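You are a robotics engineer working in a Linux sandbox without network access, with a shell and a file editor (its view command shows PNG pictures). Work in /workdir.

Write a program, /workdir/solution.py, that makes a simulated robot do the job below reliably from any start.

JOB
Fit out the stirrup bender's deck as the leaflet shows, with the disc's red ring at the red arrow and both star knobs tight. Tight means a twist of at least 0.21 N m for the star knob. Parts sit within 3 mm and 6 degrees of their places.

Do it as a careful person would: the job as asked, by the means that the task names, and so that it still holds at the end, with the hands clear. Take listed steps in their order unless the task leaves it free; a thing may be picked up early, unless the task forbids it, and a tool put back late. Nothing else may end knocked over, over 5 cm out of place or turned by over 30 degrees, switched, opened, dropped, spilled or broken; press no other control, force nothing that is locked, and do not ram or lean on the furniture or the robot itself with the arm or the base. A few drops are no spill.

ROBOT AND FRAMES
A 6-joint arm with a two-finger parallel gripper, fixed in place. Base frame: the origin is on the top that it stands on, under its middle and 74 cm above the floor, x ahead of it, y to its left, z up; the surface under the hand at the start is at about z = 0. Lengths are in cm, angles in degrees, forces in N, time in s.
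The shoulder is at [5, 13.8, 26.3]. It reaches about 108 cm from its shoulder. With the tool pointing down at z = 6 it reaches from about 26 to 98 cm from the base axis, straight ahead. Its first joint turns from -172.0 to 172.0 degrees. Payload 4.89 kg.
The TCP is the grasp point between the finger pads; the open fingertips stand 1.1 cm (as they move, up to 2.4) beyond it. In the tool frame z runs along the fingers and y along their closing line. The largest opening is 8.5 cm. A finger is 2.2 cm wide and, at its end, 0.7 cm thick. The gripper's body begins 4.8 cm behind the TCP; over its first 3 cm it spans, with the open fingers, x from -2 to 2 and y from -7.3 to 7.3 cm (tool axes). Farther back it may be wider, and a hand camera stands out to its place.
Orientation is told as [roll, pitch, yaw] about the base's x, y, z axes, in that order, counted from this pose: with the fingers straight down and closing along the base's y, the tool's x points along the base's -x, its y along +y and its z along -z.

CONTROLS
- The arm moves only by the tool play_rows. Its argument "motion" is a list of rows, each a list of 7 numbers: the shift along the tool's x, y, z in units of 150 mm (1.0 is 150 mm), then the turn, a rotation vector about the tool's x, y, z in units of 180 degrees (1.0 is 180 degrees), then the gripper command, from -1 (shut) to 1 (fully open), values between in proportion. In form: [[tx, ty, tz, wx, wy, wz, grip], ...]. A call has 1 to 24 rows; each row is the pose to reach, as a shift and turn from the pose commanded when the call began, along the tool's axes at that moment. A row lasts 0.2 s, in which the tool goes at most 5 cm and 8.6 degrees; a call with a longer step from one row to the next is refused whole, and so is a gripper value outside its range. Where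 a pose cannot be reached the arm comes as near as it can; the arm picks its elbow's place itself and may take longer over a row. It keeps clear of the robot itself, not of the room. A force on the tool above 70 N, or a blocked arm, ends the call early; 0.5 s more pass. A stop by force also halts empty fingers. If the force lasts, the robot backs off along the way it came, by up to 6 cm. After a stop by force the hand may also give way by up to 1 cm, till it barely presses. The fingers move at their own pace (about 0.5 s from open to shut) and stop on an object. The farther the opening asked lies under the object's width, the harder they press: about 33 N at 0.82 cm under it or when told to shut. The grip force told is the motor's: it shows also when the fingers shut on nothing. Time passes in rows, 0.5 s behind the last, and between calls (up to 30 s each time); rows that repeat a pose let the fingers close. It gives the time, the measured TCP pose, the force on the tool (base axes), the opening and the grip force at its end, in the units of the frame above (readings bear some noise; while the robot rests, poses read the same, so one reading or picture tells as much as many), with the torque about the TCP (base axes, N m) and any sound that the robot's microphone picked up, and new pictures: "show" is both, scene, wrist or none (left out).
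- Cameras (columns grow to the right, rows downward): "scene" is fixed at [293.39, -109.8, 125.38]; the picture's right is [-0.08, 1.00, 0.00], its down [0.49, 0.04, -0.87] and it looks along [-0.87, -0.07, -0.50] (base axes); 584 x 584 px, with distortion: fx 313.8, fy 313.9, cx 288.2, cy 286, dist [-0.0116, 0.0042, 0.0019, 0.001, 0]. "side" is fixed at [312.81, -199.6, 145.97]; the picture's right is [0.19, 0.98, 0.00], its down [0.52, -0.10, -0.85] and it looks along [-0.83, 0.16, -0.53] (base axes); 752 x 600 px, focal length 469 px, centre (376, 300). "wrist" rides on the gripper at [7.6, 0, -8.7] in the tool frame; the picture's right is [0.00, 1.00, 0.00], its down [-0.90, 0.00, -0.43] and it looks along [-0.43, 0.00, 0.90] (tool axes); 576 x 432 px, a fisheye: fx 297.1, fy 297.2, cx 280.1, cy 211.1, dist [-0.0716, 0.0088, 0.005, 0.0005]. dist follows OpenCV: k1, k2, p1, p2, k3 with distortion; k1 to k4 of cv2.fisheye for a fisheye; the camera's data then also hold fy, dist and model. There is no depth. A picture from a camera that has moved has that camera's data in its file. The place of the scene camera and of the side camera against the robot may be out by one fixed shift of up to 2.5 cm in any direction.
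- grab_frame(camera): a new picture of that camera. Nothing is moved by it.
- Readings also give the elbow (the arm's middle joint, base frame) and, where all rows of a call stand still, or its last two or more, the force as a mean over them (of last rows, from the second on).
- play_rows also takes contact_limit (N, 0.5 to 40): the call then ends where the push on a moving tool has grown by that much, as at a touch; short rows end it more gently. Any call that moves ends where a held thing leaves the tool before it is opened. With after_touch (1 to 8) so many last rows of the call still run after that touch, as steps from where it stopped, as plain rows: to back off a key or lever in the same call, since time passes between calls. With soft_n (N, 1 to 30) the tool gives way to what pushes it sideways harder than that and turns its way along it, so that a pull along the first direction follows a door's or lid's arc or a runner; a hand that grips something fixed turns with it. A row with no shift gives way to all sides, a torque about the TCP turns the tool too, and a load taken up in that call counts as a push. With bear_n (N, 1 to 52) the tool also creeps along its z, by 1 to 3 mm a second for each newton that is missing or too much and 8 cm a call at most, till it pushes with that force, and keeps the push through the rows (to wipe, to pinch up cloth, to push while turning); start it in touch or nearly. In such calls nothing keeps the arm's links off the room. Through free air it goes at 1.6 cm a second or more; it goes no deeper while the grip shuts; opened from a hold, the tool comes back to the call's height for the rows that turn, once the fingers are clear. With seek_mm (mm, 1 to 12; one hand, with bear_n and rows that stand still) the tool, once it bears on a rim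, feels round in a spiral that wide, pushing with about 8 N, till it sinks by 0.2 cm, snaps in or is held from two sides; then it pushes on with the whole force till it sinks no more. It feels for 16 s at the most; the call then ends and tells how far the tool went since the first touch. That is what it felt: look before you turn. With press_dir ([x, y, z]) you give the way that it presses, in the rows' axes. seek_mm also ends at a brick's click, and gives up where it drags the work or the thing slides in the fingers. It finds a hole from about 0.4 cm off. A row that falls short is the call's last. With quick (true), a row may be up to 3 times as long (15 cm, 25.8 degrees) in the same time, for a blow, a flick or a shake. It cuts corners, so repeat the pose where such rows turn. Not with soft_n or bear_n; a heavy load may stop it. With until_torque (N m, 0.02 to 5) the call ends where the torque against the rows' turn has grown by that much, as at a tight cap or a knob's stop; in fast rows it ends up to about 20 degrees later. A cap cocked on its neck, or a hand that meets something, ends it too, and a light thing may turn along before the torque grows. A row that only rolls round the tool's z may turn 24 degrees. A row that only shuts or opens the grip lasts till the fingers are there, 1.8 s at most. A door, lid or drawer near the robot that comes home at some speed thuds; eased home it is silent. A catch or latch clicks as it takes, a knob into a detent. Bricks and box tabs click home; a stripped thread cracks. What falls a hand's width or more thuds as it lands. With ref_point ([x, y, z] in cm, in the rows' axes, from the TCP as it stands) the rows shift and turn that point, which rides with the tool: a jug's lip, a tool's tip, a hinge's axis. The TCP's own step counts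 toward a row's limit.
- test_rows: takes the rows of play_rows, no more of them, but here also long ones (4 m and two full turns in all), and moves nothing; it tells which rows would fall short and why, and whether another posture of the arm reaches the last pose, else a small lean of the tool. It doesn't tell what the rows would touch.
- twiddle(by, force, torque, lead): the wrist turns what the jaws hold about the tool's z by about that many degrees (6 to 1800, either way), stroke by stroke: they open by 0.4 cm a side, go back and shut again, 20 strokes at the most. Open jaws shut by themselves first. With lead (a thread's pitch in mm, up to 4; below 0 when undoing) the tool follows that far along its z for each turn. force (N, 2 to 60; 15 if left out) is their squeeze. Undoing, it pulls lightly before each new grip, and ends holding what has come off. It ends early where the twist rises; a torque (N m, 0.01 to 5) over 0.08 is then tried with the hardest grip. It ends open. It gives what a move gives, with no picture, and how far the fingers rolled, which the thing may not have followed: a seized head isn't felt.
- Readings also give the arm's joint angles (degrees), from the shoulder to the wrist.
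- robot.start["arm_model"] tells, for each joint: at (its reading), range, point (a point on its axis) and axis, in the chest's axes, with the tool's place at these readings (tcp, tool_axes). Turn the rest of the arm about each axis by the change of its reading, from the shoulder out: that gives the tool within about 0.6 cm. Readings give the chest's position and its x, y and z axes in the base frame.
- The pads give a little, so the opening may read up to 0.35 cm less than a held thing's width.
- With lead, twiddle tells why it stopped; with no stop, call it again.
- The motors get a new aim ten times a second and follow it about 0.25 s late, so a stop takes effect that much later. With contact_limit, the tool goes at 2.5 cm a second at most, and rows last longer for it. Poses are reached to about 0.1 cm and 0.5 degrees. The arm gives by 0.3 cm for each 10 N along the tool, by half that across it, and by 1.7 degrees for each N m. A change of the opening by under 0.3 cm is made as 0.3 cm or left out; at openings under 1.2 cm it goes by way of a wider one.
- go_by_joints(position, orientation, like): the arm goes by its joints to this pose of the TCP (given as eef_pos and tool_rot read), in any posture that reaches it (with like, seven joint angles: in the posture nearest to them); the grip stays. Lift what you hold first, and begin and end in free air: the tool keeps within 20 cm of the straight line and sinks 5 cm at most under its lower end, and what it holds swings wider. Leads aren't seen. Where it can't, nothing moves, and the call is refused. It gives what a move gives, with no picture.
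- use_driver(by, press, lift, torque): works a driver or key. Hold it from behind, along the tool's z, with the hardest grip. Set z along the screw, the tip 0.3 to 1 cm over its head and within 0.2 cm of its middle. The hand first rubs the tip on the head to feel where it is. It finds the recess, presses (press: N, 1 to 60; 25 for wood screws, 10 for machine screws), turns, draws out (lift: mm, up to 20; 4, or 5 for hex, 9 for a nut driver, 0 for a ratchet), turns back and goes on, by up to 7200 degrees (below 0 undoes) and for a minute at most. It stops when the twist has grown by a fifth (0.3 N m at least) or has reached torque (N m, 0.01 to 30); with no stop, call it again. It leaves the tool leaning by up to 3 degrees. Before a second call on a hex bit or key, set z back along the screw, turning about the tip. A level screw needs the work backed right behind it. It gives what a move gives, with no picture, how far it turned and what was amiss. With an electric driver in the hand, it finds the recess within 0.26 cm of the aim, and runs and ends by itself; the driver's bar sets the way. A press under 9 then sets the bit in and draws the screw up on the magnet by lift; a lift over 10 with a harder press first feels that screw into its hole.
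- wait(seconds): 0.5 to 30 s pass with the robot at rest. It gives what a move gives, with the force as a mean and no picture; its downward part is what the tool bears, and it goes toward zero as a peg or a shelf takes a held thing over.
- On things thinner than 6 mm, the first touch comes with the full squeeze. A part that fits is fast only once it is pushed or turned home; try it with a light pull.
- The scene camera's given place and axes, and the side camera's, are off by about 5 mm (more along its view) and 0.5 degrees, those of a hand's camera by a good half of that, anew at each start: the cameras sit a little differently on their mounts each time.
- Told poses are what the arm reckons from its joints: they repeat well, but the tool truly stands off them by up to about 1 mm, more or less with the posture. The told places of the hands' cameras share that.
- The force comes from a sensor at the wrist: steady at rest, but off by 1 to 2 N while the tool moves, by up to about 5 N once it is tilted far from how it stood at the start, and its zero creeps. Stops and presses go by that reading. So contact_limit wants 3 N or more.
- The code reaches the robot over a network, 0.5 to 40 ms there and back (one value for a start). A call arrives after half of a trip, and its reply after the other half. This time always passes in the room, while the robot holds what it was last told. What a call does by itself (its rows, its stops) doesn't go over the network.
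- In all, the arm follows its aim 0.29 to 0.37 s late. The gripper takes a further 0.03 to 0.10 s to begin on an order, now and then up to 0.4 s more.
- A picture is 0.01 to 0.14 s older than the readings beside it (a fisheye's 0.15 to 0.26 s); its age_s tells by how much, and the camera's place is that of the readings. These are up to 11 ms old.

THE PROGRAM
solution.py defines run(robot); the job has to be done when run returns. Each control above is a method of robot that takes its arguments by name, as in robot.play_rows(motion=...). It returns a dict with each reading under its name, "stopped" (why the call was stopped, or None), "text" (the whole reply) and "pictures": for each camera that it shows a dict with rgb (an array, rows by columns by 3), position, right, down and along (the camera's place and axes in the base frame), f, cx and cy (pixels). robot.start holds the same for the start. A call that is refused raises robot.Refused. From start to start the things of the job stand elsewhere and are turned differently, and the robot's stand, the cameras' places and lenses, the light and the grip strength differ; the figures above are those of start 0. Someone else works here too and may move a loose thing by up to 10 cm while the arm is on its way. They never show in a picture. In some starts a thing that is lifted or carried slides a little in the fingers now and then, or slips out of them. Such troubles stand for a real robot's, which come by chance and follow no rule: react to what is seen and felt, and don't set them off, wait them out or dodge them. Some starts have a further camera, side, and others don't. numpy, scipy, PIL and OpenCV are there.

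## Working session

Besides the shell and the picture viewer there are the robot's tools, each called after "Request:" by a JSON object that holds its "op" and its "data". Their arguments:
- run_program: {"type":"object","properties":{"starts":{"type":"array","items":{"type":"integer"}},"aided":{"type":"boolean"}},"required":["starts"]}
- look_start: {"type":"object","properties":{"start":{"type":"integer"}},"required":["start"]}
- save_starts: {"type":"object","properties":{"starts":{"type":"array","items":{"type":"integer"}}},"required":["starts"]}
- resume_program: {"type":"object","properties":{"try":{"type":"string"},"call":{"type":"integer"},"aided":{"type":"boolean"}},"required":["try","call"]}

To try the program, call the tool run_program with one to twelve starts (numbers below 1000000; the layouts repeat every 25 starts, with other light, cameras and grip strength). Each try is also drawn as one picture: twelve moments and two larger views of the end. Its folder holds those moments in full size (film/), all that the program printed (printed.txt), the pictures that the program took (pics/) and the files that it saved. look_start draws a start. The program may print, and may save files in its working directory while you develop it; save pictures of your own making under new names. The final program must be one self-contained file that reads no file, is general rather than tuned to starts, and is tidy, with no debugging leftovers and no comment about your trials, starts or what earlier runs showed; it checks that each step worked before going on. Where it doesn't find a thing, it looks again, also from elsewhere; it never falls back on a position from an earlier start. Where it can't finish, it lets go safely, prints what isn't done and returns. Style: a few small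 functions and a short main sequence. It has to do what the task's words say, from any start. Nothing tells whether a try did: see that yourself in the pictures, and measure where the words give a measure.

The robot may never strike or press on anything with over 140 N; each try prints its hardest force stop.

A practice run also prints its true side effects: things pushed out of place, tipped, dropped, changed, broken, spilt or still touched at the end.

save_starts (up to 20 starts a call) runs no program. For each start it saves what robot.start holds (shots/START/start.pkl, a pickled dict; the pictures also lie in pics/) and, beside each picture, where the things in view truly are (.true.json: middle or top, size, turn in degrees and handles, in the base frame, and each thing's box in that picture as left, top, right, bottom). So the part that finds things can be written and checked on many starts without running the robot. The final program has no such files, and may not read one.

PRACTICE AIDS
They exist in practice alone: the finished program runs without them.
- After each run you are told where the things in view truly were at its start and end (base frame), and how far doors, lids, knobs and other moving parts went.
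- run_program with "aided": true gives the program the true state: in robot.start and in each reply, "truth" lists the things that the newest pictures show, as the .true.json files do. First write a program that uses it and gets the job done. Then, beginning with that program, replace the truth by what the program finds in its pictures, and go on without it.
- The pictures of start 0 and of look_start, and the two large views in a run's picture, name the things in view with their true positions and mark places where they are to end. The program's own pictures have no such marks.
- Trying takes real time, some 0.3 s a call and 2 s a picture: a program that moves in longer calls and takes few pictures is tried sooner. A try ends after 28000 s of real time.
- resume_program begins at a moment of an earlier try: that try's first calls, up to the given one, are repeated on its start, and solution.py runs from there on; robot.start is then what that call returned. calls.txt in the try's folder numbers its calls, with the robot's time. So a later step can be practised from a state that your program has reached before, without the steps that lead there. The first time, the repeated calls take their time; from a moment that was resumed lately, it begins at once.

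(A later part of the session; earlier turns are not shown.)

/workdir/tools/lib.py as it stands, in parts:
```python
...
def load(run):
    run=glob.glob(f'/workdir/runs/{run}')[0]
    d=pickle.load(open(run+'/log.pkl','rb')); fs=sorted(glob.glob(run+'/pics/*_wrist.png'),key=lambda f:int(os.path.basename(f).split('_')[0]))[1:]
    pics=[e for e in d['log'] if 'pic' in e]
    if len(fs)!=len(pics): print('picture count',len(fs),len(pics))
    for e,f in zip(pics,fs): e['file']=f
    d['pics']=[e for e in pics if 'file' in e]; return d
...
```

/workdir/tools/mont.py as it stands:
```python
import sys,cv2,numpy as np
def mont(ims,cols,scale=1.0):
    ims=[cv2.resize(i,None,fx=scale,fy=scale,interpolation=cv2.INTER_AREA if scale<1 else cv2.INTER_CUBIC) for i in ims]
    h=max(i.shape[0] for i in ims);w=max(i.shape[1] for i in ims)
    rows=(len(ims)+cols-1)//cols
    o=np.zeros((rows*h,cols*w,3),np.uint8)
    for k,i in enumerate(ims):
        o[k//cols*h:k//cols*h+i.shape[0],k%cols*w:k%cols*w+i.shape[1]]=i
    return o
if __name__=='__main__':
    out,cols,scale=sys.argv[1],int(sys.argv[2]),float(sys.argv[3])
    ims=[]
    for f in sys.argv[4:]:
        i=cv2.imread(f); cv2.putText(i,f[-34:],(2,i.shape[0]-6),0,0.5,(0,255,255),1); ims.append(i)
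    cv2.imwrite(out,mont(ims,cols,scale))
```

```bash
cd /workdir && cat dev/c_body.py dev/d_see.py
```

```text
# ---------------------------------------------------------------- the robot's build

SHOULDER = np.array([6.0, 0.0, 26.3])
UPPER_ARM, FOREARM, WRIST_SIDE, WRIST_LINK, HAND_LENGTH = 42.5, 39.22, 13.4, 10.0, 24.2
JOINT_LOW, JOINT_HIGH = np.array([[-165, -90, 12, -60, 20, -172], [165, 108, 158, 265, 160, 172]])
WIDE = 8.5
CAMERA = shift(7.6, 0, -8.7) @ turn(y=-25.5) @ turn(z=90)


def joints_for(tool):
    """The six joint angles that give a tool pose with the elbow up; None if it is out of reach."""
    along = tool[:3, 2]
    wrist = tool[:3, 3] - HAND_LENGTH * along - SHOULDER
    with np.errstate(invalid="ignore", divide="ignore"):
        pan = np.arctan2(wrist[1], wrist[0]) - np.arcsin(WRIST_SIDE / norm(wrist[:2]))
        back = turn(z=-np.degrees(pan))[:3, :3]
        (x, y, z), wrist = (back @ tool[:3, :3]).T, back @ wrist
        pitch = np.arctan2(-z[0], -z[2])
        link = np.array([np.cos(pitch), 0, -np.sin(pitch)])
        out, _, up = wrist - WRIST_LINK * link
        elbow = np.arccos((out ** 2 + up ** 2 - UPPER_ARM ** 2 - FOREARM ** 2) / (2 * UPPER_ARM * FOREARM))
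        lift = np.arctan2(out, up) - np.arctan2(FOREARM * np.sin(elbow), UPPER_ARM + FOREARM * np.cos(elbow))
        joints = np.degrees([pan, lift, elbow, lift + elbow - pitch, np.arccos(z[1]), np.arctan2(y @ link, -x @ link)])
    return joints if np.all((JOINT_LOW < joints) & (joints < JOINT_HIGH)) else None


def links_at(joints):
    """The poses of upper arm, forearm and tool."""
    pan, lift, elbow, pitch, sway, roll = joints
    upper = shift(*SHOULDER) @ turn(z=pan) @ turn(y=lift)
    fore = upper @ shift(z=UPPER_ARM) @ turn(y=elbow)
    wrist = fore @ shift(0, WRIST_SIDE, FOREARM) @ turn(y=-pitch) @ shift(WRIST_LINK)
    return upper, fore, wrist @ turn(x=90 - sway) @ shift(z=-HAND_LENGTH) @ turn(z=-roll) @ DOWN


def tip_reach(gap):
    """How far the fingertips stand beyond the TCP at an opening."""
    return np.sqrt(5.715 ** 2 - (gap / 2 - 0.62) ** 2) - 3.3


def hand_blocks(gap):
    """The fingers and the gripper's body as convex clouds of points in the tool frame."""
    y, z = gap / 2, tip_reach(gap)
    sections = [((1.1, y, y + 0.7, z), (1.1, y, y + 0.8, z - 1.8)),
                ((1.1, y, y + 1.3, z - 1.8), (1.1, y, y + 1.5, z - 3.7)),
                ((1.4, y, y + 2.2, z - 3.7), (2.0, y / 2, 5.9 + y / 3, -6.3)),
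                ((2.0, 0, 3.0, -5.8), (3.8, 0, 6.0, -8.0))]
    return [np.array([(x, side * across, along) for half, inner, outer, along in np.linspace(*ends, 4)
                      for x in np.linspace(-half, half, 4) for across in np.linspace(inner, outer, 3)])
            for ends in sections for side in SIDES]


def bulk_at(joints):
    """Balls (middles, radii) that cover camera, wrist and forearm; None if the arm would meet itself."""
    upper, fore, tool = links_at(joints)
    forearm = apply(fore, np.linspace((0, 0, 0), (0, 0, FOREARM), 9))
    middles = np.vstack([apply(tool, [(7.8, 0, -10), (0, 0, -2), (0, -3.5, -6), (0, 3.5, -6)]),
                         apply(tool, np.linspace((0, 0, -11), (0, 0, -26), 4)),
                         apply(fore, [(0, WRIST_SIDE, FOREARM)]), forearm[5:]])
    radii = np.r_[3.0, 1.0, 2.5, 2.5, [4.5] * 4, [6.0] * 5]
    upper_arm = rod(14, -7, UPPER_ARM, 0, 13.8).at(upper)
    near_mast = np.vstack([forearm, apply(upper, np.linspace((0, 13.8, 0), (0, 13.8, UPPER_ARM), 9))])
    clear = (upper_arm.distance(middles) - radii).min() > 0.5 and STAND[-1].distance(near_mast).min() > 7.2
    return (middles, radii) if clear else None


def room_at(tool, points, solids):
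    """The least distance of the arm, and of points that ride on the tool, from the solids."""
    joints = joints_for(tool)
    bulk = None if joints is None else bulk_at(joints)
    if bulk is None:
        return -np.inf
    middles, radii = bulk
    distance = clearance(np.vstack([middles, apply(tool, points)]), solids)
    distance[:len(radii)] = np.minimum(distance[:len(radii)], middles[:, 2]) - radii - 0.5
    return distance.min()


# ---------------------------------------------------------------- measuring in pictures

class View:
    """A wrist picture with the camera's pose and a mask of what the hand leaves visible."""

    def __init__(self, picture, mount, gap):
        self.lens = picture
        self.image = cv2.GaussianBlur(np.asarray(picture["rgb"], np.float32), (0, 0), 0.6)
        told = shift(*picture["position"])
        told[:3, :3] = np.transpose([picture["right"], picture["down"], picture["along"]])
        self.pose = told @ mount
        self.open = np.zeros(self.image.shape[:2], np.float32)
        cv2.circle(self.open, (int(picture["cx"]), int(picture["cy"])), int(0.99 * picture["f"]), 1, -1)
        for block in hand_blocks(gap):
            hull = cv2.convexHull(self.pixels(apply(inv(CAMERA @ mount), block)).astype(np.int32))
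            cv2.fillConvexPoly(self.open, hull, 0)
        self.open = cv2.erode(self.open, np.ones((5, 5)), borderValue=0)

    def pixels(self, points):
        """Where points given in the camera's frame appear."""
        lens = self.lens
        off_axis = np.hypot(points[..., 0], points[..., 1]) + 1e-9
        angle = np.arctan2(off_axis, points[..., 2])
        bent = angle * np.polyval([*lens["dist"][::-1], 1], np.minimum(angle, 1.4) ** 2)
        return points[..., :2] * (bent / off_axis)[..., None] * (lens["f"], lens["fy"]) + (lens["cx"], lens["cy"])

    def project(self, points):
        return self.pixels(apply(inv(self.pose), points))


def sample(image, pixels):
    grid = np.float32(pixels).reshape(len(pixels), -1, 2)
    return cv2.remap(image, grid, None, cv2.INTER_LINEAR).reshape(pixels.shape[:-1] + image.shape[2:])


def outline(kind, eye):
    """Points on the edges that face an eye, and the edges' directions, in the thing's frame."""
    def directions(loop):
        return np.roll(loop, -1, 0) - np.roll(loop, 1, 0)

    edges = [(mark, directions(mark)) for mark in kind.marks if eye[2] - mark[0, 2] > 0.3 * norm(eye)]
    for solid in kind.solids:
        rim, up = apply(solid.pose, solid.rim()), solid.pose[:3, 2] * solid.half[2]
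        along = directions(rim)
        facing = (np.cross(along, up) * (eye - rim)).sum(1)
        for end in (up, -up):
            seen = (facing > 0) | ((eye - rim - end) @ end > 0)
            edges.append((rim[seen] + end, along[seen]))
        for k in np.flatnonzero(facing * np.roll(facing, 1) < 0):
            foot = rim[k - int(abs(facing[k - 1]) < abs(facing[k]))]
            count = min(20, int(8 * norm(np.cross(up, eye - foot)) / norm(eye - foot)))
            edges.append((np.linspace(foot - 0.9 * up, foot + 0.9 * up, count), np.tile(up, (count, 1))))
    points, along = (np.vstack(column) for column in zip(*edges))
    return points, along / norm(along, axis=1, keepdims=True)


def in_sight(view, points, solids):
    """Which points are hidden neither by the hand nor by the solids."""
    rays = view.pose[:3, 3] - points
    rays /= norm(rays, axis=1, keepdims=True)
    steps = points[:, None] + rays[:, None] * np.geomspace(0.15, 12, 24)[:, None]
    near = [solid for solid in solids if solid.distance(steps[:, ::4]).min() < 3]
    free = clearance(steps, near).min(1) > -0.04 if near else True
    return free & (sample(view.open, view.project(points)) > 0.99)


class Trace:
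    """A thing's visible edges in one view."""

    def __init__(self, view, thing, others):
        points, along = outline(thing.kind, apply(inv(thing.pose), view.pose[:3, 3]))
        cores = [Solid(s.pose, s.half - (s.lobes, s.lobes, 0), s.round) for s in thing.solids]
        seen = in_sight(view, apply(thing.pose, points), cores + list(others))
        self.view, self.points, self.along = view, points[seen], along[seen]

    def pixels(self, to_camera):
        return self.view.pixels(apply(to_camera, self.points))

    def across(self, to_camera, reach):
        """The edges' normals in the picture, offsets along them, and the contrast at each offset."""
        pixels = self.pixels(to_camera)
        along = self.view.pixels(apply(to_camera, self.points + 0.01 * self.along)) - pixels
        along /= norm(along, axis=1, keepdims=True) + 1e-12
        normals, offsets = along[:, ::-1] * (1, -1), np.arange(-reach, reach + 0.1, 0.25)
        spots = pixels[:, None] + normals[:, None] * offsets[:, None]
        over, lengthwise = (norm(sample(self.view.image, spots + way[:, None])
                                 - sample(self.view.image, spots - way[:, None]), axis=2) for way in (normals, along))
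        return normals, offsets, np.maximum(over - 0.7 * lengthwise, 0)


def slopes(trace, to_camera, values, normals):
    """How fast each edge point moves along its normal with each of the values."""
    here = trace.pixels(to_camera(values, trace.view))
    return np.transpose([((trace.pixels(to_camera(values + step, trace.view)) - here) * normals).sum(1) / 1e-3
                         for step in 1e-3 * np.eye(len(values))])


def snap(traces, to_camera, spread, reaches=(3, 2, 1.5, 1.5)):
    """The values (each about 0 +- spread) that lay the traces on the pictures' edges, and the share that fits."""
    values, share = np.zeros(len(spread)), 0.0
    for reach in reaches:
        rows, misses, weights = [], [], []
        for trace in traces:
            normals, offsets, contrast = trace.across(to_camera(values, trace.view), reach)
            best = contrast.max(1)
            crest = np.maximum(contrast - 0.85 * best[:, None], 1e-9)
            inside = np.maximum(contrast[:, 0], contrast[:, -1]) < best
            rows.append(slopes(trace, to_camera, values, normals))
            misses.append(crest @ offsets / crest.sum(1))
            weights.append(inside * best ** 2 / (best ** 2 + 12 ** 2))
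        rows, misses, weights = np.vstack(rows), np.concatenate(misses), np.concatenate(weights)
        step, prior = np.zeros(len(spread)), 1 / np.square(spread)
        for _ in range(5):
            trust = weights / (1 + ((misses - rows @ step) / (0.35 * reach)) ** 2)
            step = np.linalg.solve(rows.T * trust @ rows + np.diag(prior), rows.T * trust @ misses - prior * values)
        values, share = values + step, np.mean(weights * (np.abs(misses - rows @ step) < 1))
    return values, share


def sweep(traces, to_camera, ranges, count=13):
    """The values on a grid within the ranges at which the traces meet the most contrast."""
    grid = np.array(list(product(*(np.linspace(-r, r, count) if r else [0] for r in ranges))))
    total, zero = np.zeros(len(grid)), np.zeros(len(ranges))
    for trace in traces:
        normals, offsets, contrast = trace.across(to_camera(zero, trace.view), 25)
        spots = np.searchsorted(offsets[:-1], slopes(trace, to_camera, zero, normals) @ grid.T)
        total += np.take_along_axis(contrast / (contrast + 20), spots, 1).sum(0)
    return grid[total.argmax()]


def traces_of(thing, views, others=()):
    return [trace for trace in (Trace(view, thing, others) for view in views) if len(trace.points) >= 12]


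def measure(thing, views, others=(), within=0.6, spread=(1, 1, 0.05, 0.02, 0.02, 5)):
    """The thing as the views show it near its assumed pose, and the share of its edges that they show."""
    def to_camera(step, view):
        return inv(view.pose) @ moved(thing.pose, step)

    upright_round = not thing.kind.repeat and lean(thing.pose) < 20
    swing = 0 if upright_round else min(30, 60 * within / max(thing.kind.solids[0].half))
    share = 0.0
    for coarse in (True, False) if within else (False,):
        traces = traces_of(thing, views, others)
        if not traces:
            return thing, 0.0
        if coarse:
            step = sweep(traces, to_camera, (within, within, 0, 0, 0, swing))
        else:
            step, share = snap(traces, to_camera, spread)
        thing = Thing(thing.kind, moved(thing.pose, step))
    return thing, share


def plan_grid(frame, half_x, half_y, z, cell):
    """Points on a level grid round a frame's origin; rows run along its y."""
    x, y = np.meshgrid(np.arange(-half_x, half_x, cell), np.arange(-half_y, half_y, cell))
    return apply(frame, np.dstack([x, y, z + 0 * x]))


def spot_deck(view):
    """The deck as one view shows it: a yellow rectangle of its size with its holes and arrow."""
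    grid = plan_grid(shift(*view.pose[:2, 3]), 60, 60, DECK_TOP, 0.25)
    red, green, blue = np.moveaxis(sample(view.image, view.project(grid)), 2, 0)
    yellow = np.uint8((red > 110) & (green > 0.55 * red) & (red > 0.9 * green) & (blue < 0.72 * green))
    found = []
    for contour in cv2.findContours(cv2.morphologyEx(yellow, cv2.MORPH_OPEN, np.ones((15, 15))),
                                    cv2.RETR_LIST, cv2.CHAIN_APPROX_SIMPLE)[0]:
        (column, row), sides, angle = cv2.minAreaRect(contour)
        if 280 < cv2.contourArea(contour) / 16 < 460 and max(sides) / 4 < 25:
            for quarter in range(4):
                guess = shift(*grid[int(row), int(column), :2]) @ turn(z=angle + 90 * quarter)
                found.append(measure(measure(Thing(DECK, guess), [view], within=1.8)[0], [view]))
    arrowed = [(deck, share) for deck, share in found if share > 0.4
               and np.divide(*sample(view.image, view.project(apply(deck.pose, [(0, -6.1, DECK_TOP)])))[0, 1::-1]) < 0.55]
    return max(arrowed, key=lambda pair: pair[1])[0] if arrowed else None


def calibrate(deck, views):
    """The deck's exact pose and how the camera sits on its mount, from views all round the deck."""
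    def to_camera(values, view):
        return inv(view.pose @ nudge(values[6:])) @ moved(deck.pose, values[:6])

    deck = Thing(DECK, shift(*deck.pose[:2, 3]) @ turn(z=heading(deck.pose)))
    spread = (1, 1, 0.02, 0.03, 0.03, 3, 0.3, 0.3, 0.3, 0.4, 0.4, 0.4)
    values, share = snap(traces_of(deck, views, Thing(FITTINGS, deck.pose).solids), to_camera, spread,
                         (14, 10, 7, 5, 3, 2, 1.5, 1.5))
    return Thing(DECK, moved(deck.pose, values[:6])), nudge(values[6:]), share
```

```bash
cd /workdir && cat dev/f_arm.py dev/h_cell.py dev/k_grasp.py
```

```text
# ---------------------------------------------------------------- moving

class Trouble(Exception):
    """A step did not go as planned."""


class Arm:
    """Moves the tool through poses and keeps the latest readings."""

    def __init__(self, robot):
        self.robot, self.reply, self.opening = robot, robot.start, WIDE
        self.aim = self.pose  # the pose last commanded, from which rows count

    @property
    def pose(self):
        roll, pitch, yaw = self.reply["tool_rot"]
        return shift(*self.reply["eef_pos"]) @ turn(z=yaw) @ turn(y=pitch) @ turn(x=roll) @ DOWN

    @property
    def joints(self):
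        return np.delete(self.reply["joint angles"], 2)

    @property
    def gap(self):
        return self.reply["finger_gap"]

    def rows(self, path):
        changes = inv(self.aim) @ np.array(path)
        return [np.r_[c[:3, 3] / 15, rotvec(c) / 180, 2 * self.opening / WIDE - 1].tolist() for c in changes]

    def can_follow(self, path):
        """Asks the robot whether it reaches all poses of a path."""
        path = [path[k] for k in np.unique(np.linspace(0, len(path) - 1, 24).astype(int))]
        rows = np.array(self.rows(path))
        for before, row in zip(rows, rows[1:]):
            if norm(row[3:6] - before[3:6]) > 1:
                row[3:6] *= 1 - 2 / norm(row[3:6])
        return "fall short" not in self.robot.test_rows(motion=rows.tolist())["text"]

    def play(self, path, **options):
        """Goes along the poses; tells whether it got to their end."""
        for first in range(0, len(path), 20):
            stretch = path[first:first + 20]
            travelled = norm(stretch[-1][:3, 3] - self.aim[:3, 3])
            self.reply = self.robot.play_rows(motion=self.rows(stretch), **options)
            if self.reply["stopped"] or "out of reach" in self.reply["text"] or "bear_n" in options:
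                self.aim = self.pose
                return False
            error = inv(stretch[-1]) @ self.pose
            self.aim = stretch[-1] @ nudge(0.25 * (travelled > 4) * np.r_[error[:3, 3], rotvec(error)])
        return True

    def follow(self, path, **options):
        if not self.play(path, **options):
            raise Trouble(self.reply["stopped"] or "a pose was out of reach")

    def go(self, goal, step=2.0, **options):
        self.follow(line(self.aim, goal, step), **options)

    def open_to(self, opening):
        self.opening = min(WIDE, opening)
        self.play([self.aim] * 3)


def joint_path(start, end):
    """Joint angles from start to end, eased in and out, in steps that one row can take."""
    count = 2
    while True:
        ease = (1 - np.cos(np.linspace(0, np.pi, count + 1))) / 4 + np.linspace(0, 0.5, count + 1)
        path = [links_at(start + (end - start) * share)[2] for share in ease]
        excess = max(max(norm(b[:3, 3] - a[:3, 3]) / 4, norm(rotvec(inv(a) @ b)) / 8) for a, b in zip(path, path[1:]))
        if excess <= 1:
            return path[1:]
        count = int(count * excess) + 1


# ---------------------------------------------------------------- the work cell

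HEADROOM = 5.6  # over every loose part


class Cell:
    """The arm together with what is known of the bench."""

    def __init__(self, robot):
        self.arm, self.mount = Arm(robot), np.eye(4)
        self.deck = self.held = self.spindle = None
        self.fixed, self.loose = [], []

    def solids(self, but=None):
        return STAND + [solid for thing in self.fixed + self.loose if thing is not but for solid in thing.solids]

    def load(self):
        """Points on the hand and on what it holds, in the tool frame."""
        points = hand_blocks(self.arm.gap)
        for solid in self.held.solids if self.held else []:
            points += [apply(solid.pose, solid.rim() + (0, 0, side * solid.half[2])) for side in SIDES]
        return np.vstack(points)

    def route(self, goal, detours=60):
        """A path through free air to a tool pose, or None."""
        points, solids = self.load(), self.solids() + [box(400, 400, -50, HEADROOM - 1)]
        start, end = self.arm.joints, joints_for(goal)
        need = min(1.0, room_at(self.arm.pose, points, solids) - 0.3)
        if room_at(goal, points, solids) < 0.5:
            return None
        chance = np.random.default_rng(0)
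        for attempt in range(detours + 1):
            via = (start + end) / 2 + chance.normal((0, -4, -4, -8, 0, 0), 3 + attempt / 3)
            path = joint_path(start, via) + joint_path(via, end) if attempt else joint_path(start, end)
            if all(room_at(pose, points, solids) >= min(need, 0.5) for pose in path) and self.arm.can_follow(path):
                return path[:-1] + [goal]
        return None

    def travel(self, goal):
        path = self.route(goal)
        if path is None:
            raise Trouble("no free way")
        self.arm.follow(path)

    def picture(self):
        self.arm.play([self.arm.aim], show="wrist")
        return View(self.arm.reply["pictures"]["wrist"], self.mount, self.arm.gap)

    def look_down_on(self, point, distance):
        """A view of a point from as nearly straight above as the arm can get; None if it cannot get near."""
        points, solids, start = self.load(), self.solids(), self.arm.joints
        out = np.degrees(np.arctan2(*(point - SHOULDER)[1::-1]))
        for slant, way in [(0, 0)] + list(product((15, 30, 45), range(0, 360, 45))):
            over = shift(*point) @ turn(z=out + way) @ turn(y=slant) @ shift(z=distance * (1 + slant / 200))
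            tools = [over @ turn(z=yaw) @ DOWN @ shift(*-CAMERA[:3, 3]) for yaw in range(0, 360, 20)]
            tools = [tool for tool in tools if room_at(tool, points, solids) > 1.5]
            for tool in sorted(tools, key=lambda tool: abs(joints_for(tool)[5] - start[5] / 2))[:3]:
                path = self.route(tool, 15)
                if path:
                    self.arm.follow(path)
                    return self.picture()
        return None


def find_deck(cell):
    """Rises over everything on the bench and looks round until the deck is seen."""
    arm = cell.arm
    deck = spot_deck(View(arm.reply["pictures"]["wrist"], cell.mount, arm.gap))
    arm.go(shift(z=max(0.0, 34 - arm.pose[2, 3])) @ arm.pose)
    for reach, bearing in product((45, 65), (10, -35, -70, 45, -105, 80)):
        if deck:
            break
        tool = shift(SHOULDER[0]) @ turn(z=bearing) @ shift(reach, 0, 34) @ DOWN
        path = cell.route(tool, 0)
        if path:
            arm.follow(path)
            deck = spot_deck(cell.picture())
    if not deck:
        raise Trouble("the deck is not in sight")
    return deck


def measure_deck(cell, deck):
    """Looks at the deck from all sides, which fixes its pose, its spindle's turn and the camera's mount."""
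    cell.fixed = [deck, Thing(FITTINGS, deck.pose)]
    stations = [(0, 0, 34, 0), (0, 5, 30, 90), (0, 0, 13, 170), (-7, 0, 14, 90), (7, 0, 14, 90),
                (7, 0, 11, 0), (0, 0, 13, -80), (0, 0, 13, -140)]
    views = []
    for x, y, z, yaw in stations:
        path = cell.route(deck.pose @ shift(x, y, z) @ turn(z=yaw) @ DOWN, 0)
        if path:
            cell.arm.follow(path)
            views.append(cell.picture())
    cell.deck, cell.mount, share = calibrate(deck, views)
    print("calibration", len(views), cell.deck.pose[:3, 3], rotvec(cell.deck.pose), cell.mount[:3, 3], rotvec(cell.mount), share)  # DEV
    if len(views) < 4 or share < 0.6:
        raise Trouble("the deck could not be measured")
    views = [View(view.lens, cell.mount, cell.arm.gap) for view in views]
    cell.spindle = max((measure(Thing(SPINDLE, cell.deck.pose @ turn(z=angle)), views[2:], within=0,
                                spread=(0.01, 0.01, 0.01, 0.01, 0.01, 10)) for angle in range(-40, 50, 10)),
                       key=lambda pair: pair[1])[0]
    print("spindle", heading(inv(cell.deck.pose) @ cell.spindle.pose))  # DEV
    cell.fixed = [cell.deck, Thing(FITTINGS, cell.deck.pose), cell.spindle]
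    return views


# ---------------------------------------------------------------- choosing a grasp

SLACK = 1.0  # the fingers open this much wider than a part


def alike(kind, pose, every=15):
    """All poses in which a part fills the same space as in this one."""
    flips = [np.eye(4)]
    if kind in (WASHER, BAR, FEED_ROLLER, SLEEVE, PIN_ROLLER):
        flips.append(kind.solids[0].pose @ turn(x=180) @ inv(kind.solids[0].pose))
    return [pose @ flip @ turn(z=angle) for flip in flips for angle in range(0, 360, kind.repeat or every)]


def grasps_of(kind):
    """Tool poses, in a part's frame, that hold it with the pads flat against it."""
    spins = (90, 270) if kind is BAR else range(0, 360, 60 if kind is KNOB else 15)
    for spin, tilt, along in product(spins, range(-170, 181, 10), (0, -2, 2, -4.5, 4.5) if kind is BAR else (0,)):
        yield shift(0, along, kind.grip) @ turn(z=spin) @ turn(y=tilt) @ DOWN, abs(along) * 4


def way_out(tool, rise):
    """From a grasp: a short way straight up, then back along the fingers."""
    lifted = shift(z=1.5) @ tool
    return [lifted, lifted @ shift(z=-(rise - 1.5) / max(0.5, -tool[2, 2]))]


def strain(tool, room):
    """How much a pose is disliked: for leaning, for tight room and for a twisted wrist."""
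    return lean(tool) + 25 * max(0.0, 1.0 - room) ** 2 + abs(joints_for(tool)[5]) / 30


def plan_move(cell, thing, goals, most_lean=60):
    """The best tool poses (pick, place) that take a thing to one of the goal poses, or None."""
    kind, solids = thing.kind, cell.solids(but=thing)
    hand = np.vstack(hand_blocks(kind.width + SLACK) + hand_blocks(kind.width)[:2])
    bench = [box(400, 400, -50, -0.1)]

    def cost(path):
        room = min(room_at(tool, hand, solids) for tool in path[:1])
        if room < 0.02 or clearance(apply(path[0], hand), bench).min() < 0.12:
            return np.inf
        room = min(room, *(room_at(tool, hand, solids) for tool in path[1:]))
        return strain(path[0], room) if room > 0.02 else np.inf

    options = [(grasp @ shift(z=depth * kind.depth - tip_reach(kind.width)), extra + 10 * (1 - depth))
               for grasp, extra in grasps_of(kind) if (thing.pose @ grasp)[2, 2] < -0.4 for depth in (1, 0.6, 0.3)]
    best, lowest, known = None, np.inf, {}
    for grasp, extra in sorted(options, key=lambda option: lean(thing.pose @ option[0]) + option[1]):
        pick = thing.pose @ grasp
        places = [goal @ grasp for goal in goals if (goal @ grasp)[2, 2] < -np.cos(np.radians(most_lean))]
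        if not places or extra + lean(pick) + min(map(lean, places)) >= lowest:
            continue
        lifted, out = way_out(pick, 8)
        extra += cost([pick, lifted, *line(lifted, out, 3)])
        for place in places:
            if extra + lean(place) < lowest:
                key = (place.round(2) + 0).tobytes()
                if key not in known:
                    known[key] = cost([shift(z=rise) @ place for rise in (0, 2, 7)])
                total = extra + known[key]
                if total < lowest:
                    best, lowest = (pick, place), total
    return best
```

```bash
cd /workdir && cat dev/m_job.py dev/x_dev.py dev/y_aided.py dev/build.sh tools/lib.py
```

```text
# ---------------------------------------------------------------- the job

@dataclass
class Seat:
    kind: Kind
    pose: np.ndarray  # in the deck's frame
    entry: float  # how far above that the part first meets its counterpart


SEATS = [Seat(WASHER, shift(0, 0, 3), 1.3),
         Seat(DISC, shift(0, 0, 3.4), 0.9),
         *(Seat(BAR, shift(7.6 * side, 0, 3), 2.4) for side in SIDES),
         *(Seat(KNOB, shift(7.6 * side, 6.2, 4.6), 0.8) for side in SIDES),
         *(Seat(FEED_ROLLER, shift(13.7 * side, 0, 3.58) @ turn(x=90), 1.4) for side in SIDES),
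         Seat(PEG, shift(0, 6.4, 1.5), 1.5),
         Seat(SLEEVE, shift(0, 0, 4.8), 3.6),
         *(Seat(PIN, shift(x, -3.3, z), 1.2) for x, z in ((0, 3.5), (-7.6, 3.6))),
         *(Seat(PIN_ROLLER, shift(x, -3.3, z), 3.35) for x, z in ((0, 4.8), (-7.6, 4.9)))]


def state(cell, tag):  # DEV
    r = cell.arm.reply; D = inv(cell.deck.pose)
    part = (D @ cell.arm.pose @ cell.held.pose)[:3, 3] if cell.held else ''
    print(f"  [{cell.arm.robot.n}] {tag}: part {part} F {r['force']} M {r['ft_torque']} gap {r['finger_gap']} g {r['gripper_force']} {r['stopped'] or ''}")


def note(cell, tag, kind, pose):  # DEV
    view = cell.picture(); r = cell.arm.robot
    r.log[-1].update(tag=tag, kind=kind.name, pose=pose)
    T = sorted([t for t in r.truth if KINDS.get(t['name']) is kind], key=lambda t: norm(t['centre'] - pose[:3, 3]))
    if T: print(f'  [{r.n}] {tag}: true-assumed', true_thing(T[0]).pose[:3, 3] - pose[:3, 3], T[0]['yaw'], T[0]['tilt'])
    else: print(f'  [{r.n}] {tag}: no truth')
    return view


def fit_part(cell, seat):
    arm, kind = cell.arm, seat.kind
    thing = next(t for t in cell.loose if t.kind is kind)
    goal = cell.deck.pose @ seat.pose
    print(kind.name, thing.pose[:3, 3])
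    arm.open_to(WIDE)
    top = cell.look_down_on(thing.middle, 19)
    arm.robot.log[-1].update(tag='top', kind=kind.name, pose=thing.pose)
    first, share = measure(thing, [top], cell.solids(but=thing), spread=(1, 1, 0.01, 0.02, 0.02, 5))
    print('  top', first.pose[:3, 3], round(share, 2))
    thing.pose = first.pose
    t0 = time.time()
    plan = plan_move(cell, thing, alike(kind, goal), 3 if kind is KNOB else 60)
    if not plan:
        raise Trouble("no grasp")
    pick, place = plan
    grasp = inv(thing.pose) @ pick
    print('  plan', round(time.time() - t0, 1), joints_for(pick), round(lean(pick)), joints_for(place))
    cell.travel(way_out(pick, 8)[1])
    arm.open_to(kind.width + SLACK)
    arm.go(way_out(pick, 4)[1], 0.5, contact_limit=8)
    note(cell, 'low', kind, thing.pose)
    arm.go(way_out(pick, 8)[0], 0.5, contact_limit=8)
    arm.go(pick, 0.4, contact_limit=8)
    note(cell, 'around', kind, thing.pose)
    arm.open_to(0)
    if abs(arm.gap - kind.width) > 0.4:
        raise Trouble("missed")
    held = inv(arm.pose) @ thing.pose
    cell.held = Thing(kind, shift(*((held - inv(grasp))[:3, 3] * (1, 0, 1))) @ inv(grasp))
    state(cell, 'shut %s' % (inv(pick) @ arm.pose)[:3, 3])
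    cell.loose.remove(thing)
    for pose in way_out(pick, 8):
        arm.go(pose, 1)
    note(cell, 'lifted', kind, arm.pose @ cell.held.pose)
    goal = place @ inv(grasp)
    place = goal @ inv(cell.held.pose)
    cell.travel(shift(z=max(seat.entry + 2, 5.5)) @ place)
    arm.go(shift(z=seat.entry + 0.6) @ place, 1)
    note(cell, 'above', kind, arm.pose @ cell.held.pose)
    state(cell, 'above')
    arm.play(line(arm.aim, shift(z=-0.4) @ place, 0.12), contact_limit=5)
    state(cell, 'down')
    if arm.pose[2, 3] - place[2, 3] > 0.3 and kind is not KNOB:
        note(cell, 'high', kind, arm.pose @ cell.held.pose)
        arm.play([arm.aim] * 6, bear_n=12, seek_mm=2, press_dir=(-arm.aim[2, :3]).tolist())
        state(cell, 'SEEK'); print('   ', [l for l in arm.reply['text'].split('\n') if l.split(':')[0] not in KEYS])
    note(cell, 'down', kind, arm.pose @ cell.held.pose)
    if kind is KNOB:
        for _ in range(4):
            arm.reply = arm.robot.twiddle(by=1800, force=15, torque=0.35, lead=1.25)
            arm.aim = arm.pose
            state(cell, 'twiddle'); print('   ', [l for l in arm.reply['text'].split('\n') if l.split(':')[0] not in KEYS])
            if 'twist' in arm.reply['text']: break
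    cell.held = None
    arm.open_to(kind.width + SLACK)
    cell.fixed.append(Thing(kind, goal))
    arm.go(shift(z=7) @ arm.aim, 1)
    note(cell, 'seated', kind, goal)


import pickle, time
np.set_printoptions(suppress=True, precision=2, linewidth=170)
class Recorder:
    def __init__(s, robot):
        s._r = robot; s.start = robot.start; s.Refused = robot.Refused; s.log = []; s.n = 0; s.truth = robot.start.get('truth')
    def __getattr__(s, name):
        def call(**k):
            r = getattr(s._r, name)(**k); s.n += 1
            e = {a: b for a, b in r.items() if a != 'pictures'}; e['name'] = name; e['args'] = k; e['n'] = s.n
            if r.get('pictures'):
                e['pic'] = {a: b for a, b in r['pictures']['wrist'].items() if a != 'rgb'}; s.truth = r.get('truth')
            s.log.append(e)
            return r
        return call
    def save(s, **k): pickle.dump(dict(log=s.log, **k), open('log.pkl', 'wb'))
KEYS = ('t', 'eef_pos', 'tool_rot', 'force', 'mean force', 'ft_torque', 'finger_gap', 'gripper_force', 'joint angles', 'elbow', 'chest position', 'chest axes', "joints allow a turn about the tool's z of")
KINDS = {'thrust washer': WASHER, 'bending disc': DISC, 'centre sleeve': SLEEVE, 'angle stop peg': PEG, 'small pin bar': BAR, 'collar pin': PIN,
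         'pin roller': PIN_ROLLER, 'feed roller': FEED_ROLLER, 'star knob': KNOB, 'washer rest': WASHER_REST, 'pin holder': HOLDER, 'roller rest': ROLLER_REST,
         'bending deck leaflet': LEAFLET}
def true_thing(t):
    k = KINDS[t['name']]; P = shift(*t['centre'][:2], t['foot_top_z'][0]) @ turn(z=t['yaw'])
    if k is FEED_ROLLER: P = shift(*t['centre']) @ turn(z=t['yaw']) @ turn(x=90)
    if k is LEAFLET: P = P @ shift(0, -9.65)
    return Thing(k, P)
def true_things(log):
    T = {(t['name'], tuple(t['centre'])): t for e in log for t in e.get('truth') or [] if t['name'] in KINDS}
    out = []
    for t in map(true_thing, T.values()):
        out = [o for o in out if o.kind is not t.kind or norm(o.middle - t.middle) > 1] + [t]
    return out
def run(robot):
    robot = Recorder(robot); cell = Cell(robot); t0 = time.time(); fails = []
    views = measure_deck(cell, find_deck(cell))
    D = cell.deck.pose
    LP = [t for t in true_things(robot.log) if t.kind is LEAFLET][0].pose
    cell.fixed.append(Thing(LEAFLET, LP))
    try: cell.travel(LP @ turn(x=-27) @ shift(14, -20, 6) @ turn(z=90) @ turn(y=-45) @ DOWN @ shift(*-CAMERA[:3, 3])) ; cell.picture(); robot.log[-1]['leaflet'] = LP
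    except Trouble: pass
    for x, y in [(-20, -12), (-40, -10), (-40, 14), (-20, 14), (0, 15), (20, 14), (38, 12), (38, -12), (20, -15), (0, -17)]:
        v = cell.look_down_on(apply(D, (x, y, 0)), 32)
        if v is None: print('no view', x, y)
    cell.loose = [t for t in true_things(robot.log) if t.kind is not LEAFLET]; n = robot.n
    print(len(cell.loose), 'things')
    try:
        for seat in SEATS:
          for attempt in range(3):
            try: fit_part(cell, seat); break
            except StopIteration: fails.append((seat.kind.name, 'none')); break
            except Trouble as e:
                print('TROUBLE', robot.n, e, cell.arm.reply['text'].replace('\n', '; ')); fails.append((seat.kind.name, str(e)[:40]))
                cell.picture(); robot.log[-1].update(tag='trouble', kind=seat.kind.name)
                cell.held = None; cell.arm.open_to(seat.kind.width + SLACK); cell.arm.play(line(cell.arm.aim, cell.arm.aim @ shift(z=-max(0, 13 - cell.arm.pose[2, 3]))))
                cell.arm.open_to(WIDE); n1 = robot.n; p = cell.arm.pose[:3, 3] * (1, 1, 0)
                for dx in (-6, 6):
                    cell.look_down_on(p + (dx, 0, 0), 30); robot.log[-1].update(tag='search', kind=seat.kind.name)
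                print([t for t in robot.truth if KINDS.get(t['name']) is seat.kind])
                if 'no grasp' in str(e): cell.loose.sort(key=lambda t: t.middle[0]); break
                new = [t for t in true_things([dict(truth=[t for t in e.get('truth', []) if t['tilt'] < 20]) for e in robot.log[n1:] if 'pic' in e]) if t.kind is seat.kind and all(norm(t.middle - f.middle) > 1.2 for f in cell.fixed if f.kind is t.kind)]
                cell.loose = new + [t for t in cell.loose if t.kind is not seat.kind or (norm(t.middle - p) > 8 and all(norm(t.middle - o.middle) > 1 for o in new))]
    finally:
        robot.save(deck=D, mount=cell.mount, survey=n)
        print(' ' * 1000, 'time', round(time.time() - t0), fails)
#!/bin/bash
cd /workdir; cat dev/[a-w]_*.py dev/x_dev.py dev/y_$1.py > solution.py; python3 -m py_compile solution.py
import sys,glob,pickle,time
sys.path.insert(0,'/workdir/tools')
from mont import mont
for _f in sorted(glob.glob('/workdir/dev/[a-w]_*.py')): exec(compile(open(_f).read(),_f,'exec'))
np.set_printoptions(suppress=True,precision=3,linewidth=170)
def crop(view,thing,size=300,others=(),half=None,label=''):
    c=view.project(thing.middle[None])[0]; tr=Trace(view,thing,others); px=tr.pixels(inv(view.pose)@thing.pose)
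    h=half or (max(20,abs(px-c).max()*1.3) if len(px) else 60); s=size/2/h
    M=np.array([[s,0,size/2-s*c[0]],[0,s,size/2-s*c[1]]])
    im=cv2.warpAffine(np.asarray(view.lens['rgb'])[...,::-1],M,(size,size),flags=cv2.INTER_CUBIC)
    for p in (px-c)*s+size/2: cv2.circle(im,tuple(np.int32(p*16)),16,(255,0,255),-1,cv2.LINE_AA,4)
    cv2.putText(im,label,(2,14),0,.5,(0,0,0),3);cv2.putText(im,label,(2,14),0,.5,(255,255,255),1)
    return im
exec(open('/workdir/dev/x_dev.py').read())
import json,os
def load(run):
    run=glob.glob(f'/workdir/runs/{run}')[0]
    d=pickle.load(open(run+'/log.pkl','rb')); fs=sorted(glob.glob(run+'/pics/*_wrist.png'),key=lambda f:int(os.path.basename(f).split('_')[0]))[1:]
    pics=[e for e in d['log'] if 'pic' in e]
    if len(fs)!=len(pics): print('picture count',len(fs),len(pics))
    for e,f in zip(pics,fs): e['file']=f
    d['pics']=[e for e in pics if 'file' in e]; return d
def view_of(d,e):
    return View(dict(e['pic'],rgb=cv2.imread(e['file'])[...,::-1]),d['mount'],e['finger_gap'])
def show(run,a,b,cols=3,scale=1,out='tmp/a.png'):
    d=load(run); ims=[]
    for e in d['pics']:
        if a<=e['n']<=b: i=cv2.imread(e['file']); cv2.putText(i,str(e['n']),(4,420),0,.7,(0,255,255),2); ims.append(i)
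    cv2.imwrite(out,mont(ims,cols,scale))
def calls(run,a,b):
    for e in load(run)['log']:
        if a<=e['n']<=b and 'eef_pos' in e: print(e['n'],e['t'],e['name'][:4],len(e['args'].get('motion',[])),e['eef_pos'],e['tool_rot'],'F',e['force'],'M',e['ft_torque'],e['finger_gap'],e['gripper_force'],'PIC' if 'pic' in e else '',[l[:90] for l in e['text'].split('\n') if l.split(':')[0] not in KEYS] or '')
```

```bash
cd /workdir && ls runs/010_start3 && cut -c1-220 runs/010_start3/printed.txt | head -90
```

```text
calls.txt
film
film.png
log.pkl
pics
printed.txt
solution.py
calibration 8 [ 57.69 -18.72  -0.  ] [  0.01   0.   -45.02] [-0.2   0.03 -0.38] [ 0.1   0.03 -0.24] 0.96614736
spindle 44.75056630350735
17 things
thrust washer [41.3 -3.7  1.2]
  top [41.32 -3.71  1.2 ] 0.75
  plan 3.0 [-28.17  20.76 147.74 168.49  90.   -43.16] 0 [-34.02  31.59 115.94 147.53  89.99  -4.  ]
  [76] low: true-assumed [-0.02  0.01  0.  ] -75.0 0
  [79] around: true-assumed [-0.02  0.01  0.  ] -75.0 0
  [80] shut [ 0.06  0.01 -0.03]: part [-22.19  -0.97   1.2 ] F [0.8, 0.2, 0.5] M [-0.01, 0.1, 0.01] gap 4.59 g 30.2 
  [83] lifted: true-assumed [-0.11 -0.01  0.03] -75.0 1
  [87] above: true-assumed [-0.09  0.03 -0.04] -120.0 1
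  [87] above: part [ 0.01 -0.    4.94] F [0.7, -0.2, 0.0] M [0.03, 0.11, 0.02] gap 4.59 g 30.3 
  [88] down: part [0.02 0.02 2.99] F [0.8, 0.1, 0.5] M [-0.01, 0.1, 0.02] gap 4.59 g 29.9 stopped in row 19: the force on the tool changed by as much as was asked; the commanded pose now lies on the row's line, as far al
  [89] down: true-assumed [-0.12  0.02  0.01] -120.0 1
  [92] seated: true-assumed [-0.09  0.02  0.  ] -120.0 0
bending disc [ 38.6 -18.9   0. ]
  top [ 38.65 -18.9   -0.  ] 0.89
  plan 0.6 [-50.87  19.56 144.09 163.65  90.    43.96] 0 [-34.02  28.26 115.48 143.73  89.99  -4.  ]
  [101] low: true-assumed [-0.05  0.    0.  ] -110.0 0
  [104] around: true-assumed [-0.05  0.    0.  ] -110.0 0
  [105] shut [ 0.   -0.   -0.02]: part [-13.34 -13.61   0.  ] F [0.3, 0.0, 0.0] M [0.03, 0.0, 0.0] gap 1.57 g 30.6 
  [108] lifted: true-assumed [ 0.01  0.06 -0.07] -110.0 0
  [112] above: true-assumed [-0.08 -0.05 -0.06] -44.0 0
  [112] above: part [-0.06  0.04  4.86] F [1.0, 0.1, -5.8] M [-0.01, 0.15, 0.02] gap 1.57 g 30.9 
  [113] down: part [-0.01  0.01  3.4 ] F [0.5, -0.4, -5.4] M [-0.03, 0.01, 0.01] gap 1.57 g 30.7 stopped in row 16: the force on the tool changed by as much as was asked; the commanded pose now lies on the row's line, as
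  [114] down: true-assumed [-0.09  0.01  0.  ] -44.0 0
  [117] seated: true-assumed [-0.09  0.02  0.  ] -44.0 0
pin bar [56.3  9.   0. ]
  top [56.38  9.08 -0.  ] 0.78
  plan 0.5 [ -4.96  31.59 122.5  154.09  90.    44.94] 0 [-32.22  24.88 127.1  151.98  89.99 -77.19]
  [126] low: true-assumed [-0.08 -0.08  0.  ] -140.0 0
  [129] around: true-assumed [-0.08 -0.08  0.  ] -140.0 0
  [130] shut [-0.03  0.01 -0.  ]: part [-20.59  18.72  -0.01] F [0.0, 0.5, 0.0] M [-0.01, 0.07, 0.0] gap 2.21 g 30.8 
  [133] lifted: true-assumed [-0.1   0.01 -0.02] -140.0 0
  [137] above: true-assumed [-0.1   0.06 -0.01] -45.0 0
  [137] above: part [-7.62 -0.02  5.99] F [0.1, 0.2, -3.0] M [-0.01, 0.01, 0.01] gap 2.21 g 30.4 
  [139] down: part [-7.6  -0.02  3.01] F [0.5, -0.4, -2.4] M [0.02, -0.04, 0.02] gap 2.21 g 30.5 stopped in row 9: the force on the tool changed by as much as was asked; the commanded pose now lies on the row's line, as 
  [140] down: true-assumed [-0.11  0.06 -0.01] -45.0 0
  [143] seated: true-assumed [-0.12 -0.06  0.  ] -45.0 0
pin bar [31.   4.4  0. ]
  top [31.14  4.46 -0.  ] 0.81
  plan 0.5 [-12.11  19.37 157.68 177.05  90.   -56.73] 0 [-31.28  38.37 100.17 138.53  89.99 -76.25]
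  [152] low: true-assumed [-0.14 -0.06  0.  ] -45.0 0
  [155] around: true-assumed [-0.14 -0.06  0.  ] -45.0 0
  [156] shut [0.06 0.06 0.07]: part [-35.21  -2.4   -0.01] F [-1.2, 0.6, -0.1] M [-0.07, -0.07, -0.02] gap 2.21 g 31.0 
  [159] lifted: true-assumed [ 0.29  0.4  -5.82] -45.0 29
TROUBLE 161 stopped in row 12: the held thing left the tool; the commanded pose is now the measured one t: 233.6; eef_pos: [62.5, -15.19, 12.47]; tool_rot: [0.1, 0.2, 44.8]; force: [0.2, 0.1, 0.2]; ft_torque: [-0.02, 0.0
[{'name': 'small pin bar', 'centre': [52.3, -13.4, 3.8], 'size': [2.2, 14.8, 1.6], 'yaw': -45.0, 'tilt': 0, 'foot_top_z': [3.0, 4.6]}, {'name': 'small pin bar', 'centre': [57.4, -13.0, 4.9], 'size': [2.2, 14.8, 1.6], 'ya
star knob [ 71. -39.   0.]
  top [ 71.03 -38.97  -0.  ] 0.88
  plan 0.2 [-41.11  53.22  75.56 128.78  90.     1.43] 0 [-25.11  25.53 121.4  146.93  89.99  19.91]
  [180] low: true-assumed [-0.03 -0.03  0.  ] -42.0 0
  [183] around: true-assumed [-0.03 -0.03  0.  ] -42.0 0
  [184] shut [-0.02 -0.01 -0.01]: part [23.75 -4.88  0.01] F [0.1, 0.4, 0.1] M [-0.06, 0.01, 0.01] gap 3.19 g 31.0 
  [187] lifted: true-assumed [-0.02  0.02  0.01] -43.0 0
  [191] above: true-assumed [ 0.01 -0.02  0.  ] -45.0 0
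  [191] above: part [-7.61  6.17  6.  ] F [0.6, -0.3, 0.0] M [0.04, 0.1, 0.02] gap 3.19 g 30.5 
  [192] down: part [-7.6   6.17  5.35] F [0.6, -0.1, 0.0] M [0.02, 0.14, 0.03] gap 3.19 g 31.1 stopped in row 7: the force on the tool changed by as much as was asked; the commanded pose now lies on the row's line, as fa
  [193] down: true-assumed [-0.08 -0.02  0.05] -45.0 0
  [194] twiddle: part [-7.49  6.24  4.98] F [0.4, 0.1, -0.3] M [-0.03, 0.06, 0.0] gap 4.76 g 0.1 
    ['fingers rolled: 1030.0', 'strokes: 7']
  [195] twiddle: part [-7.57  6.15  4.81] F [0.7, -0.1, -0.3] M [0.0, 0.1, 0.0] gap 4.79 g 0.0 
    ['fingers rolled: 900.0', 'strokes: 6']
  [196] twiddle: part [-7.58  6.17  4.72] F [0.3, 0.4, 0.3] M [-0.05, 0.05, -0.01] gap 4.79 g 0.1 the twist at the wrist rose to the torque asked for
    ['fingers rolled: 251.0', 'strokes: 4', 'stopped: the twist at the wrist rose to the torque asked for']
  [199] seated: true-assumed [-0.11 -0.04 -0.  ] -61.0 0
star knob [ 77.5 -50.4   0. ]
  top [ 77.55 -50.43  -0.  ] 0.87
  plan 0.1 [-43.98  69.62  41.18 110.79  90.    14.17] 0 [-29.77  37.54  98.48 136.02  89.99  15.25]
  [208] low: true-assumed [-0.05  0.03  0.  ] 62.0 0
  [211] around: true-assumed [-0.05  0.03  0.  ] 62.0 0
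  [212] shut [ 0.01 -0.1   0.04]: part [36.45 -8.46  0.01] F [0.2, 0.1, 0.3] M [0.01, 0.06, 0.01] gap 3.19 g 30.7 
  [215] lifted: true-assumed [-0.05  0.    0.05] 67.0 0
  [219] above: true-assumed [0.   0.02 0.02] 85.0 0
  [219] above: part [7.58 6.16 5.99] F [0.4, 0.1, 0.4] M [-0.01, 0.07, 0.02] gap 3.11 g 30.3 
  [220] down: part [7.62 6.15 5.28] F [1.0, 0.4, 0.1] M [-0.04, 0.12, 0.02] gap 3.11 g 30.6 stopped in row 7: the force on the tool changed by as much as was asked; the commanded pose now lies on the row's line, as far a
  [221] down: true-assumed [-0.03  0.06  0.12] 85.0 0
  [222] twiddle: part [7.65 6.17 4.93] F [0.2, 0.2, 0.1] M [-0.03, 0.03, 0.0] gap 4.68 g 0.0 
    ['fingers rolled: 1040.0', 'strokes: 7']
  [223] twiddle: part [7.57 6.13 4.54] F [0.3, -0.1, 0.2] M [0.03, 0.04, 0.01] gap 4.68 g 0.1 
    ['fingers rolled: 900.0', 'strokes: 6']
  [224] twiddle: part [7.64 6.17 4.49] F [0.2, 0.0, 0.2] M [0.02, 0.05, 0.01] gap 4.65 g 0.2 the twist at the wrist rose to the torque asked for
    ['fingers rolled: 225.0', 'strokes: 5', 'stopped: the twist at the wrist rose to the torque asked for']
  [227] seated: true-assumed [-0.05  0.01  0.  ] 85.0 0
feed roller [ 82.3 -30.1   1.8]
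  top [ 82.31 -30.03   1.8 ] 0.51
  plan 0.2 [-30.89  60.17  59.62 119.79  90.    15.85] 0 [-30.31  21.45 135.62 157.07  89.99 -75.28]
  [236] low: true-assumed [-0.01 -0.07  0.  ] 43.0 11
  [239] around: true-assumed [-0.01 -0.07  0.  ] 43.0 11
  [240] shut [ 0.05  0.05 -0.04]: part [25.41  9.48  1.8 ] F [0.1, -0.5, 0.5] M [0.06, 0.01, 0.0] gap 1.96 g 30.3 
```

```bash
cd /workdir && grep -c SEEK runs/010_*/printed.txt; grep -h "twiddle" -A1 runs/010_start1/printed.txt | cut -c1-330; python3 - <<'E'
exec(open('/workdir/tools/lib.py').read())
d=load('010_start3')
e=d['pics'][30]
print(e.keys()); print(e['pic']); print(e['truth'][:3])
E
```

```text
runs/010_start1/printed.txt:0
runs/010_start10/printed.txt:3
runs/010_start11/printed.txt:3
runs/010_start12/printed.txt:1
runs/010_start2/printed.txt:1
runs/010_start3/printed.txt:2
runs/010_start4/printed.txt:4
runs/010_start5/printed.txt:2
runs/010_start6/printed.txt:2
runs/010_start7/printed.txt:3
runs/010_start8/printed.txt:0
runs/010_start9/printed.txt:2
  [185] twiddle: part [-7.55  6.29  4.88] F [0.0, -0.1, 0.2] M [0.02, -0.01, 0.01] gap 4.77 g 0.1 
    ['fingers rolled: 1080.0', 'strokes: 7']
  [186] twiddle: part [-7.58  6.29  4.48] F [-1.2, 0.1, 0.1] M [0.0, -0.16, 0.01] gap 4.77 g 0.1 
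    ['fingers rolled: 900.0', 'strokes: 6']
  [187] twiddle: part [-7.67  6.18  4.43] F [-1.0, 0.8, 0.1] M [-0.1, -0.13, -0.01] gap 4.68 g 0.0 the twist at the wrist rose to the torque asked for
    ['fingers rolled: 201.0', 'strokes: 4', 'stopped: the twist at the wrist rose to the torque asked for']
--
  [213] twiddle: part [7.67 6.31 5.07] F [-0.5, 0.1, -0.1] M [-0.02, -0.07, 0.0] gap 4.8 g 0.1 
    ['fingers rolled: 1030.0', 'strokes: 7']
  [214] twiddle: part [7.66 6.24 4.76] F [-0.3, 0.8, 0.0] M [-0.11, -0.04, 0.0] gap 4.77 g 0.1 
    ['fingers rolled: 900.0', 'strokes: 6']
  [215] twiddle: part [7.62 6.22 4.51] F [-1.3, 0.0, -0.1] M [0.0, -0.17, -0.01] gap 4.8 g 0.1 the twist at the wrist rose to the torque asked for
    ['fingers rolled: 252.0', 'strokes: 4', 'stopped: the twist at the wrist rose to the torque asked for']
dict_keys(['stopped', 'text', 't', 'eef_pos', 'tool_rot', 'force', 'mean force', 'ft_torque', 'finger_gap', 'gripper_force', 'joint angles', 'elbow', "joints allow a turn about the tool's z of", 'chest position', 'chest axes', 'truth', 'name', 'args', 'n', 'pic', 'tag', 'kind', 'pose', 'file'])
{'position': array([ 39.37, -11.41,  13.28]), 'right': array([ 1.  , -0.09,  0.  ]), 'down': array([-0.08, -0.9 ,  0.42]), 'along': array([-0.04, -0.42, -0.91]), 'f': 297.1, 'cx': 280.1, 'cy': 211.1, 'fy': 297.2, 'dist': array([-0.07,  0.01,  0.01,  0.  ]), 'model': 'fisheye', 'age_s': 0.236}
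[{'name': 'thrust washer', 'centre': [57.6, -18.7, 3.2], 'size': [4.6, 4.6, 0.4], 'yaw': -120.0, 'tilt': 0, 'foot_top_z': [3.0, 3.4]}, {'name': 'bending disc', 'centre': [38.6, -18.9, 2.5], 'size': [9.0, 9.0, 5.0], 'yaw': -110.0, 'tilt': 0, 'foot_top_z': [0.0, 5.0]}, {'name': 'angle stop peg', 'centre': [64.3, -41.4, 2.2], 'size': [1.4, 1.4, 4.3], 'yaw': -83.0, 'tilt': 0, 'foot_top_z': [0.0, 4.3]}]
```

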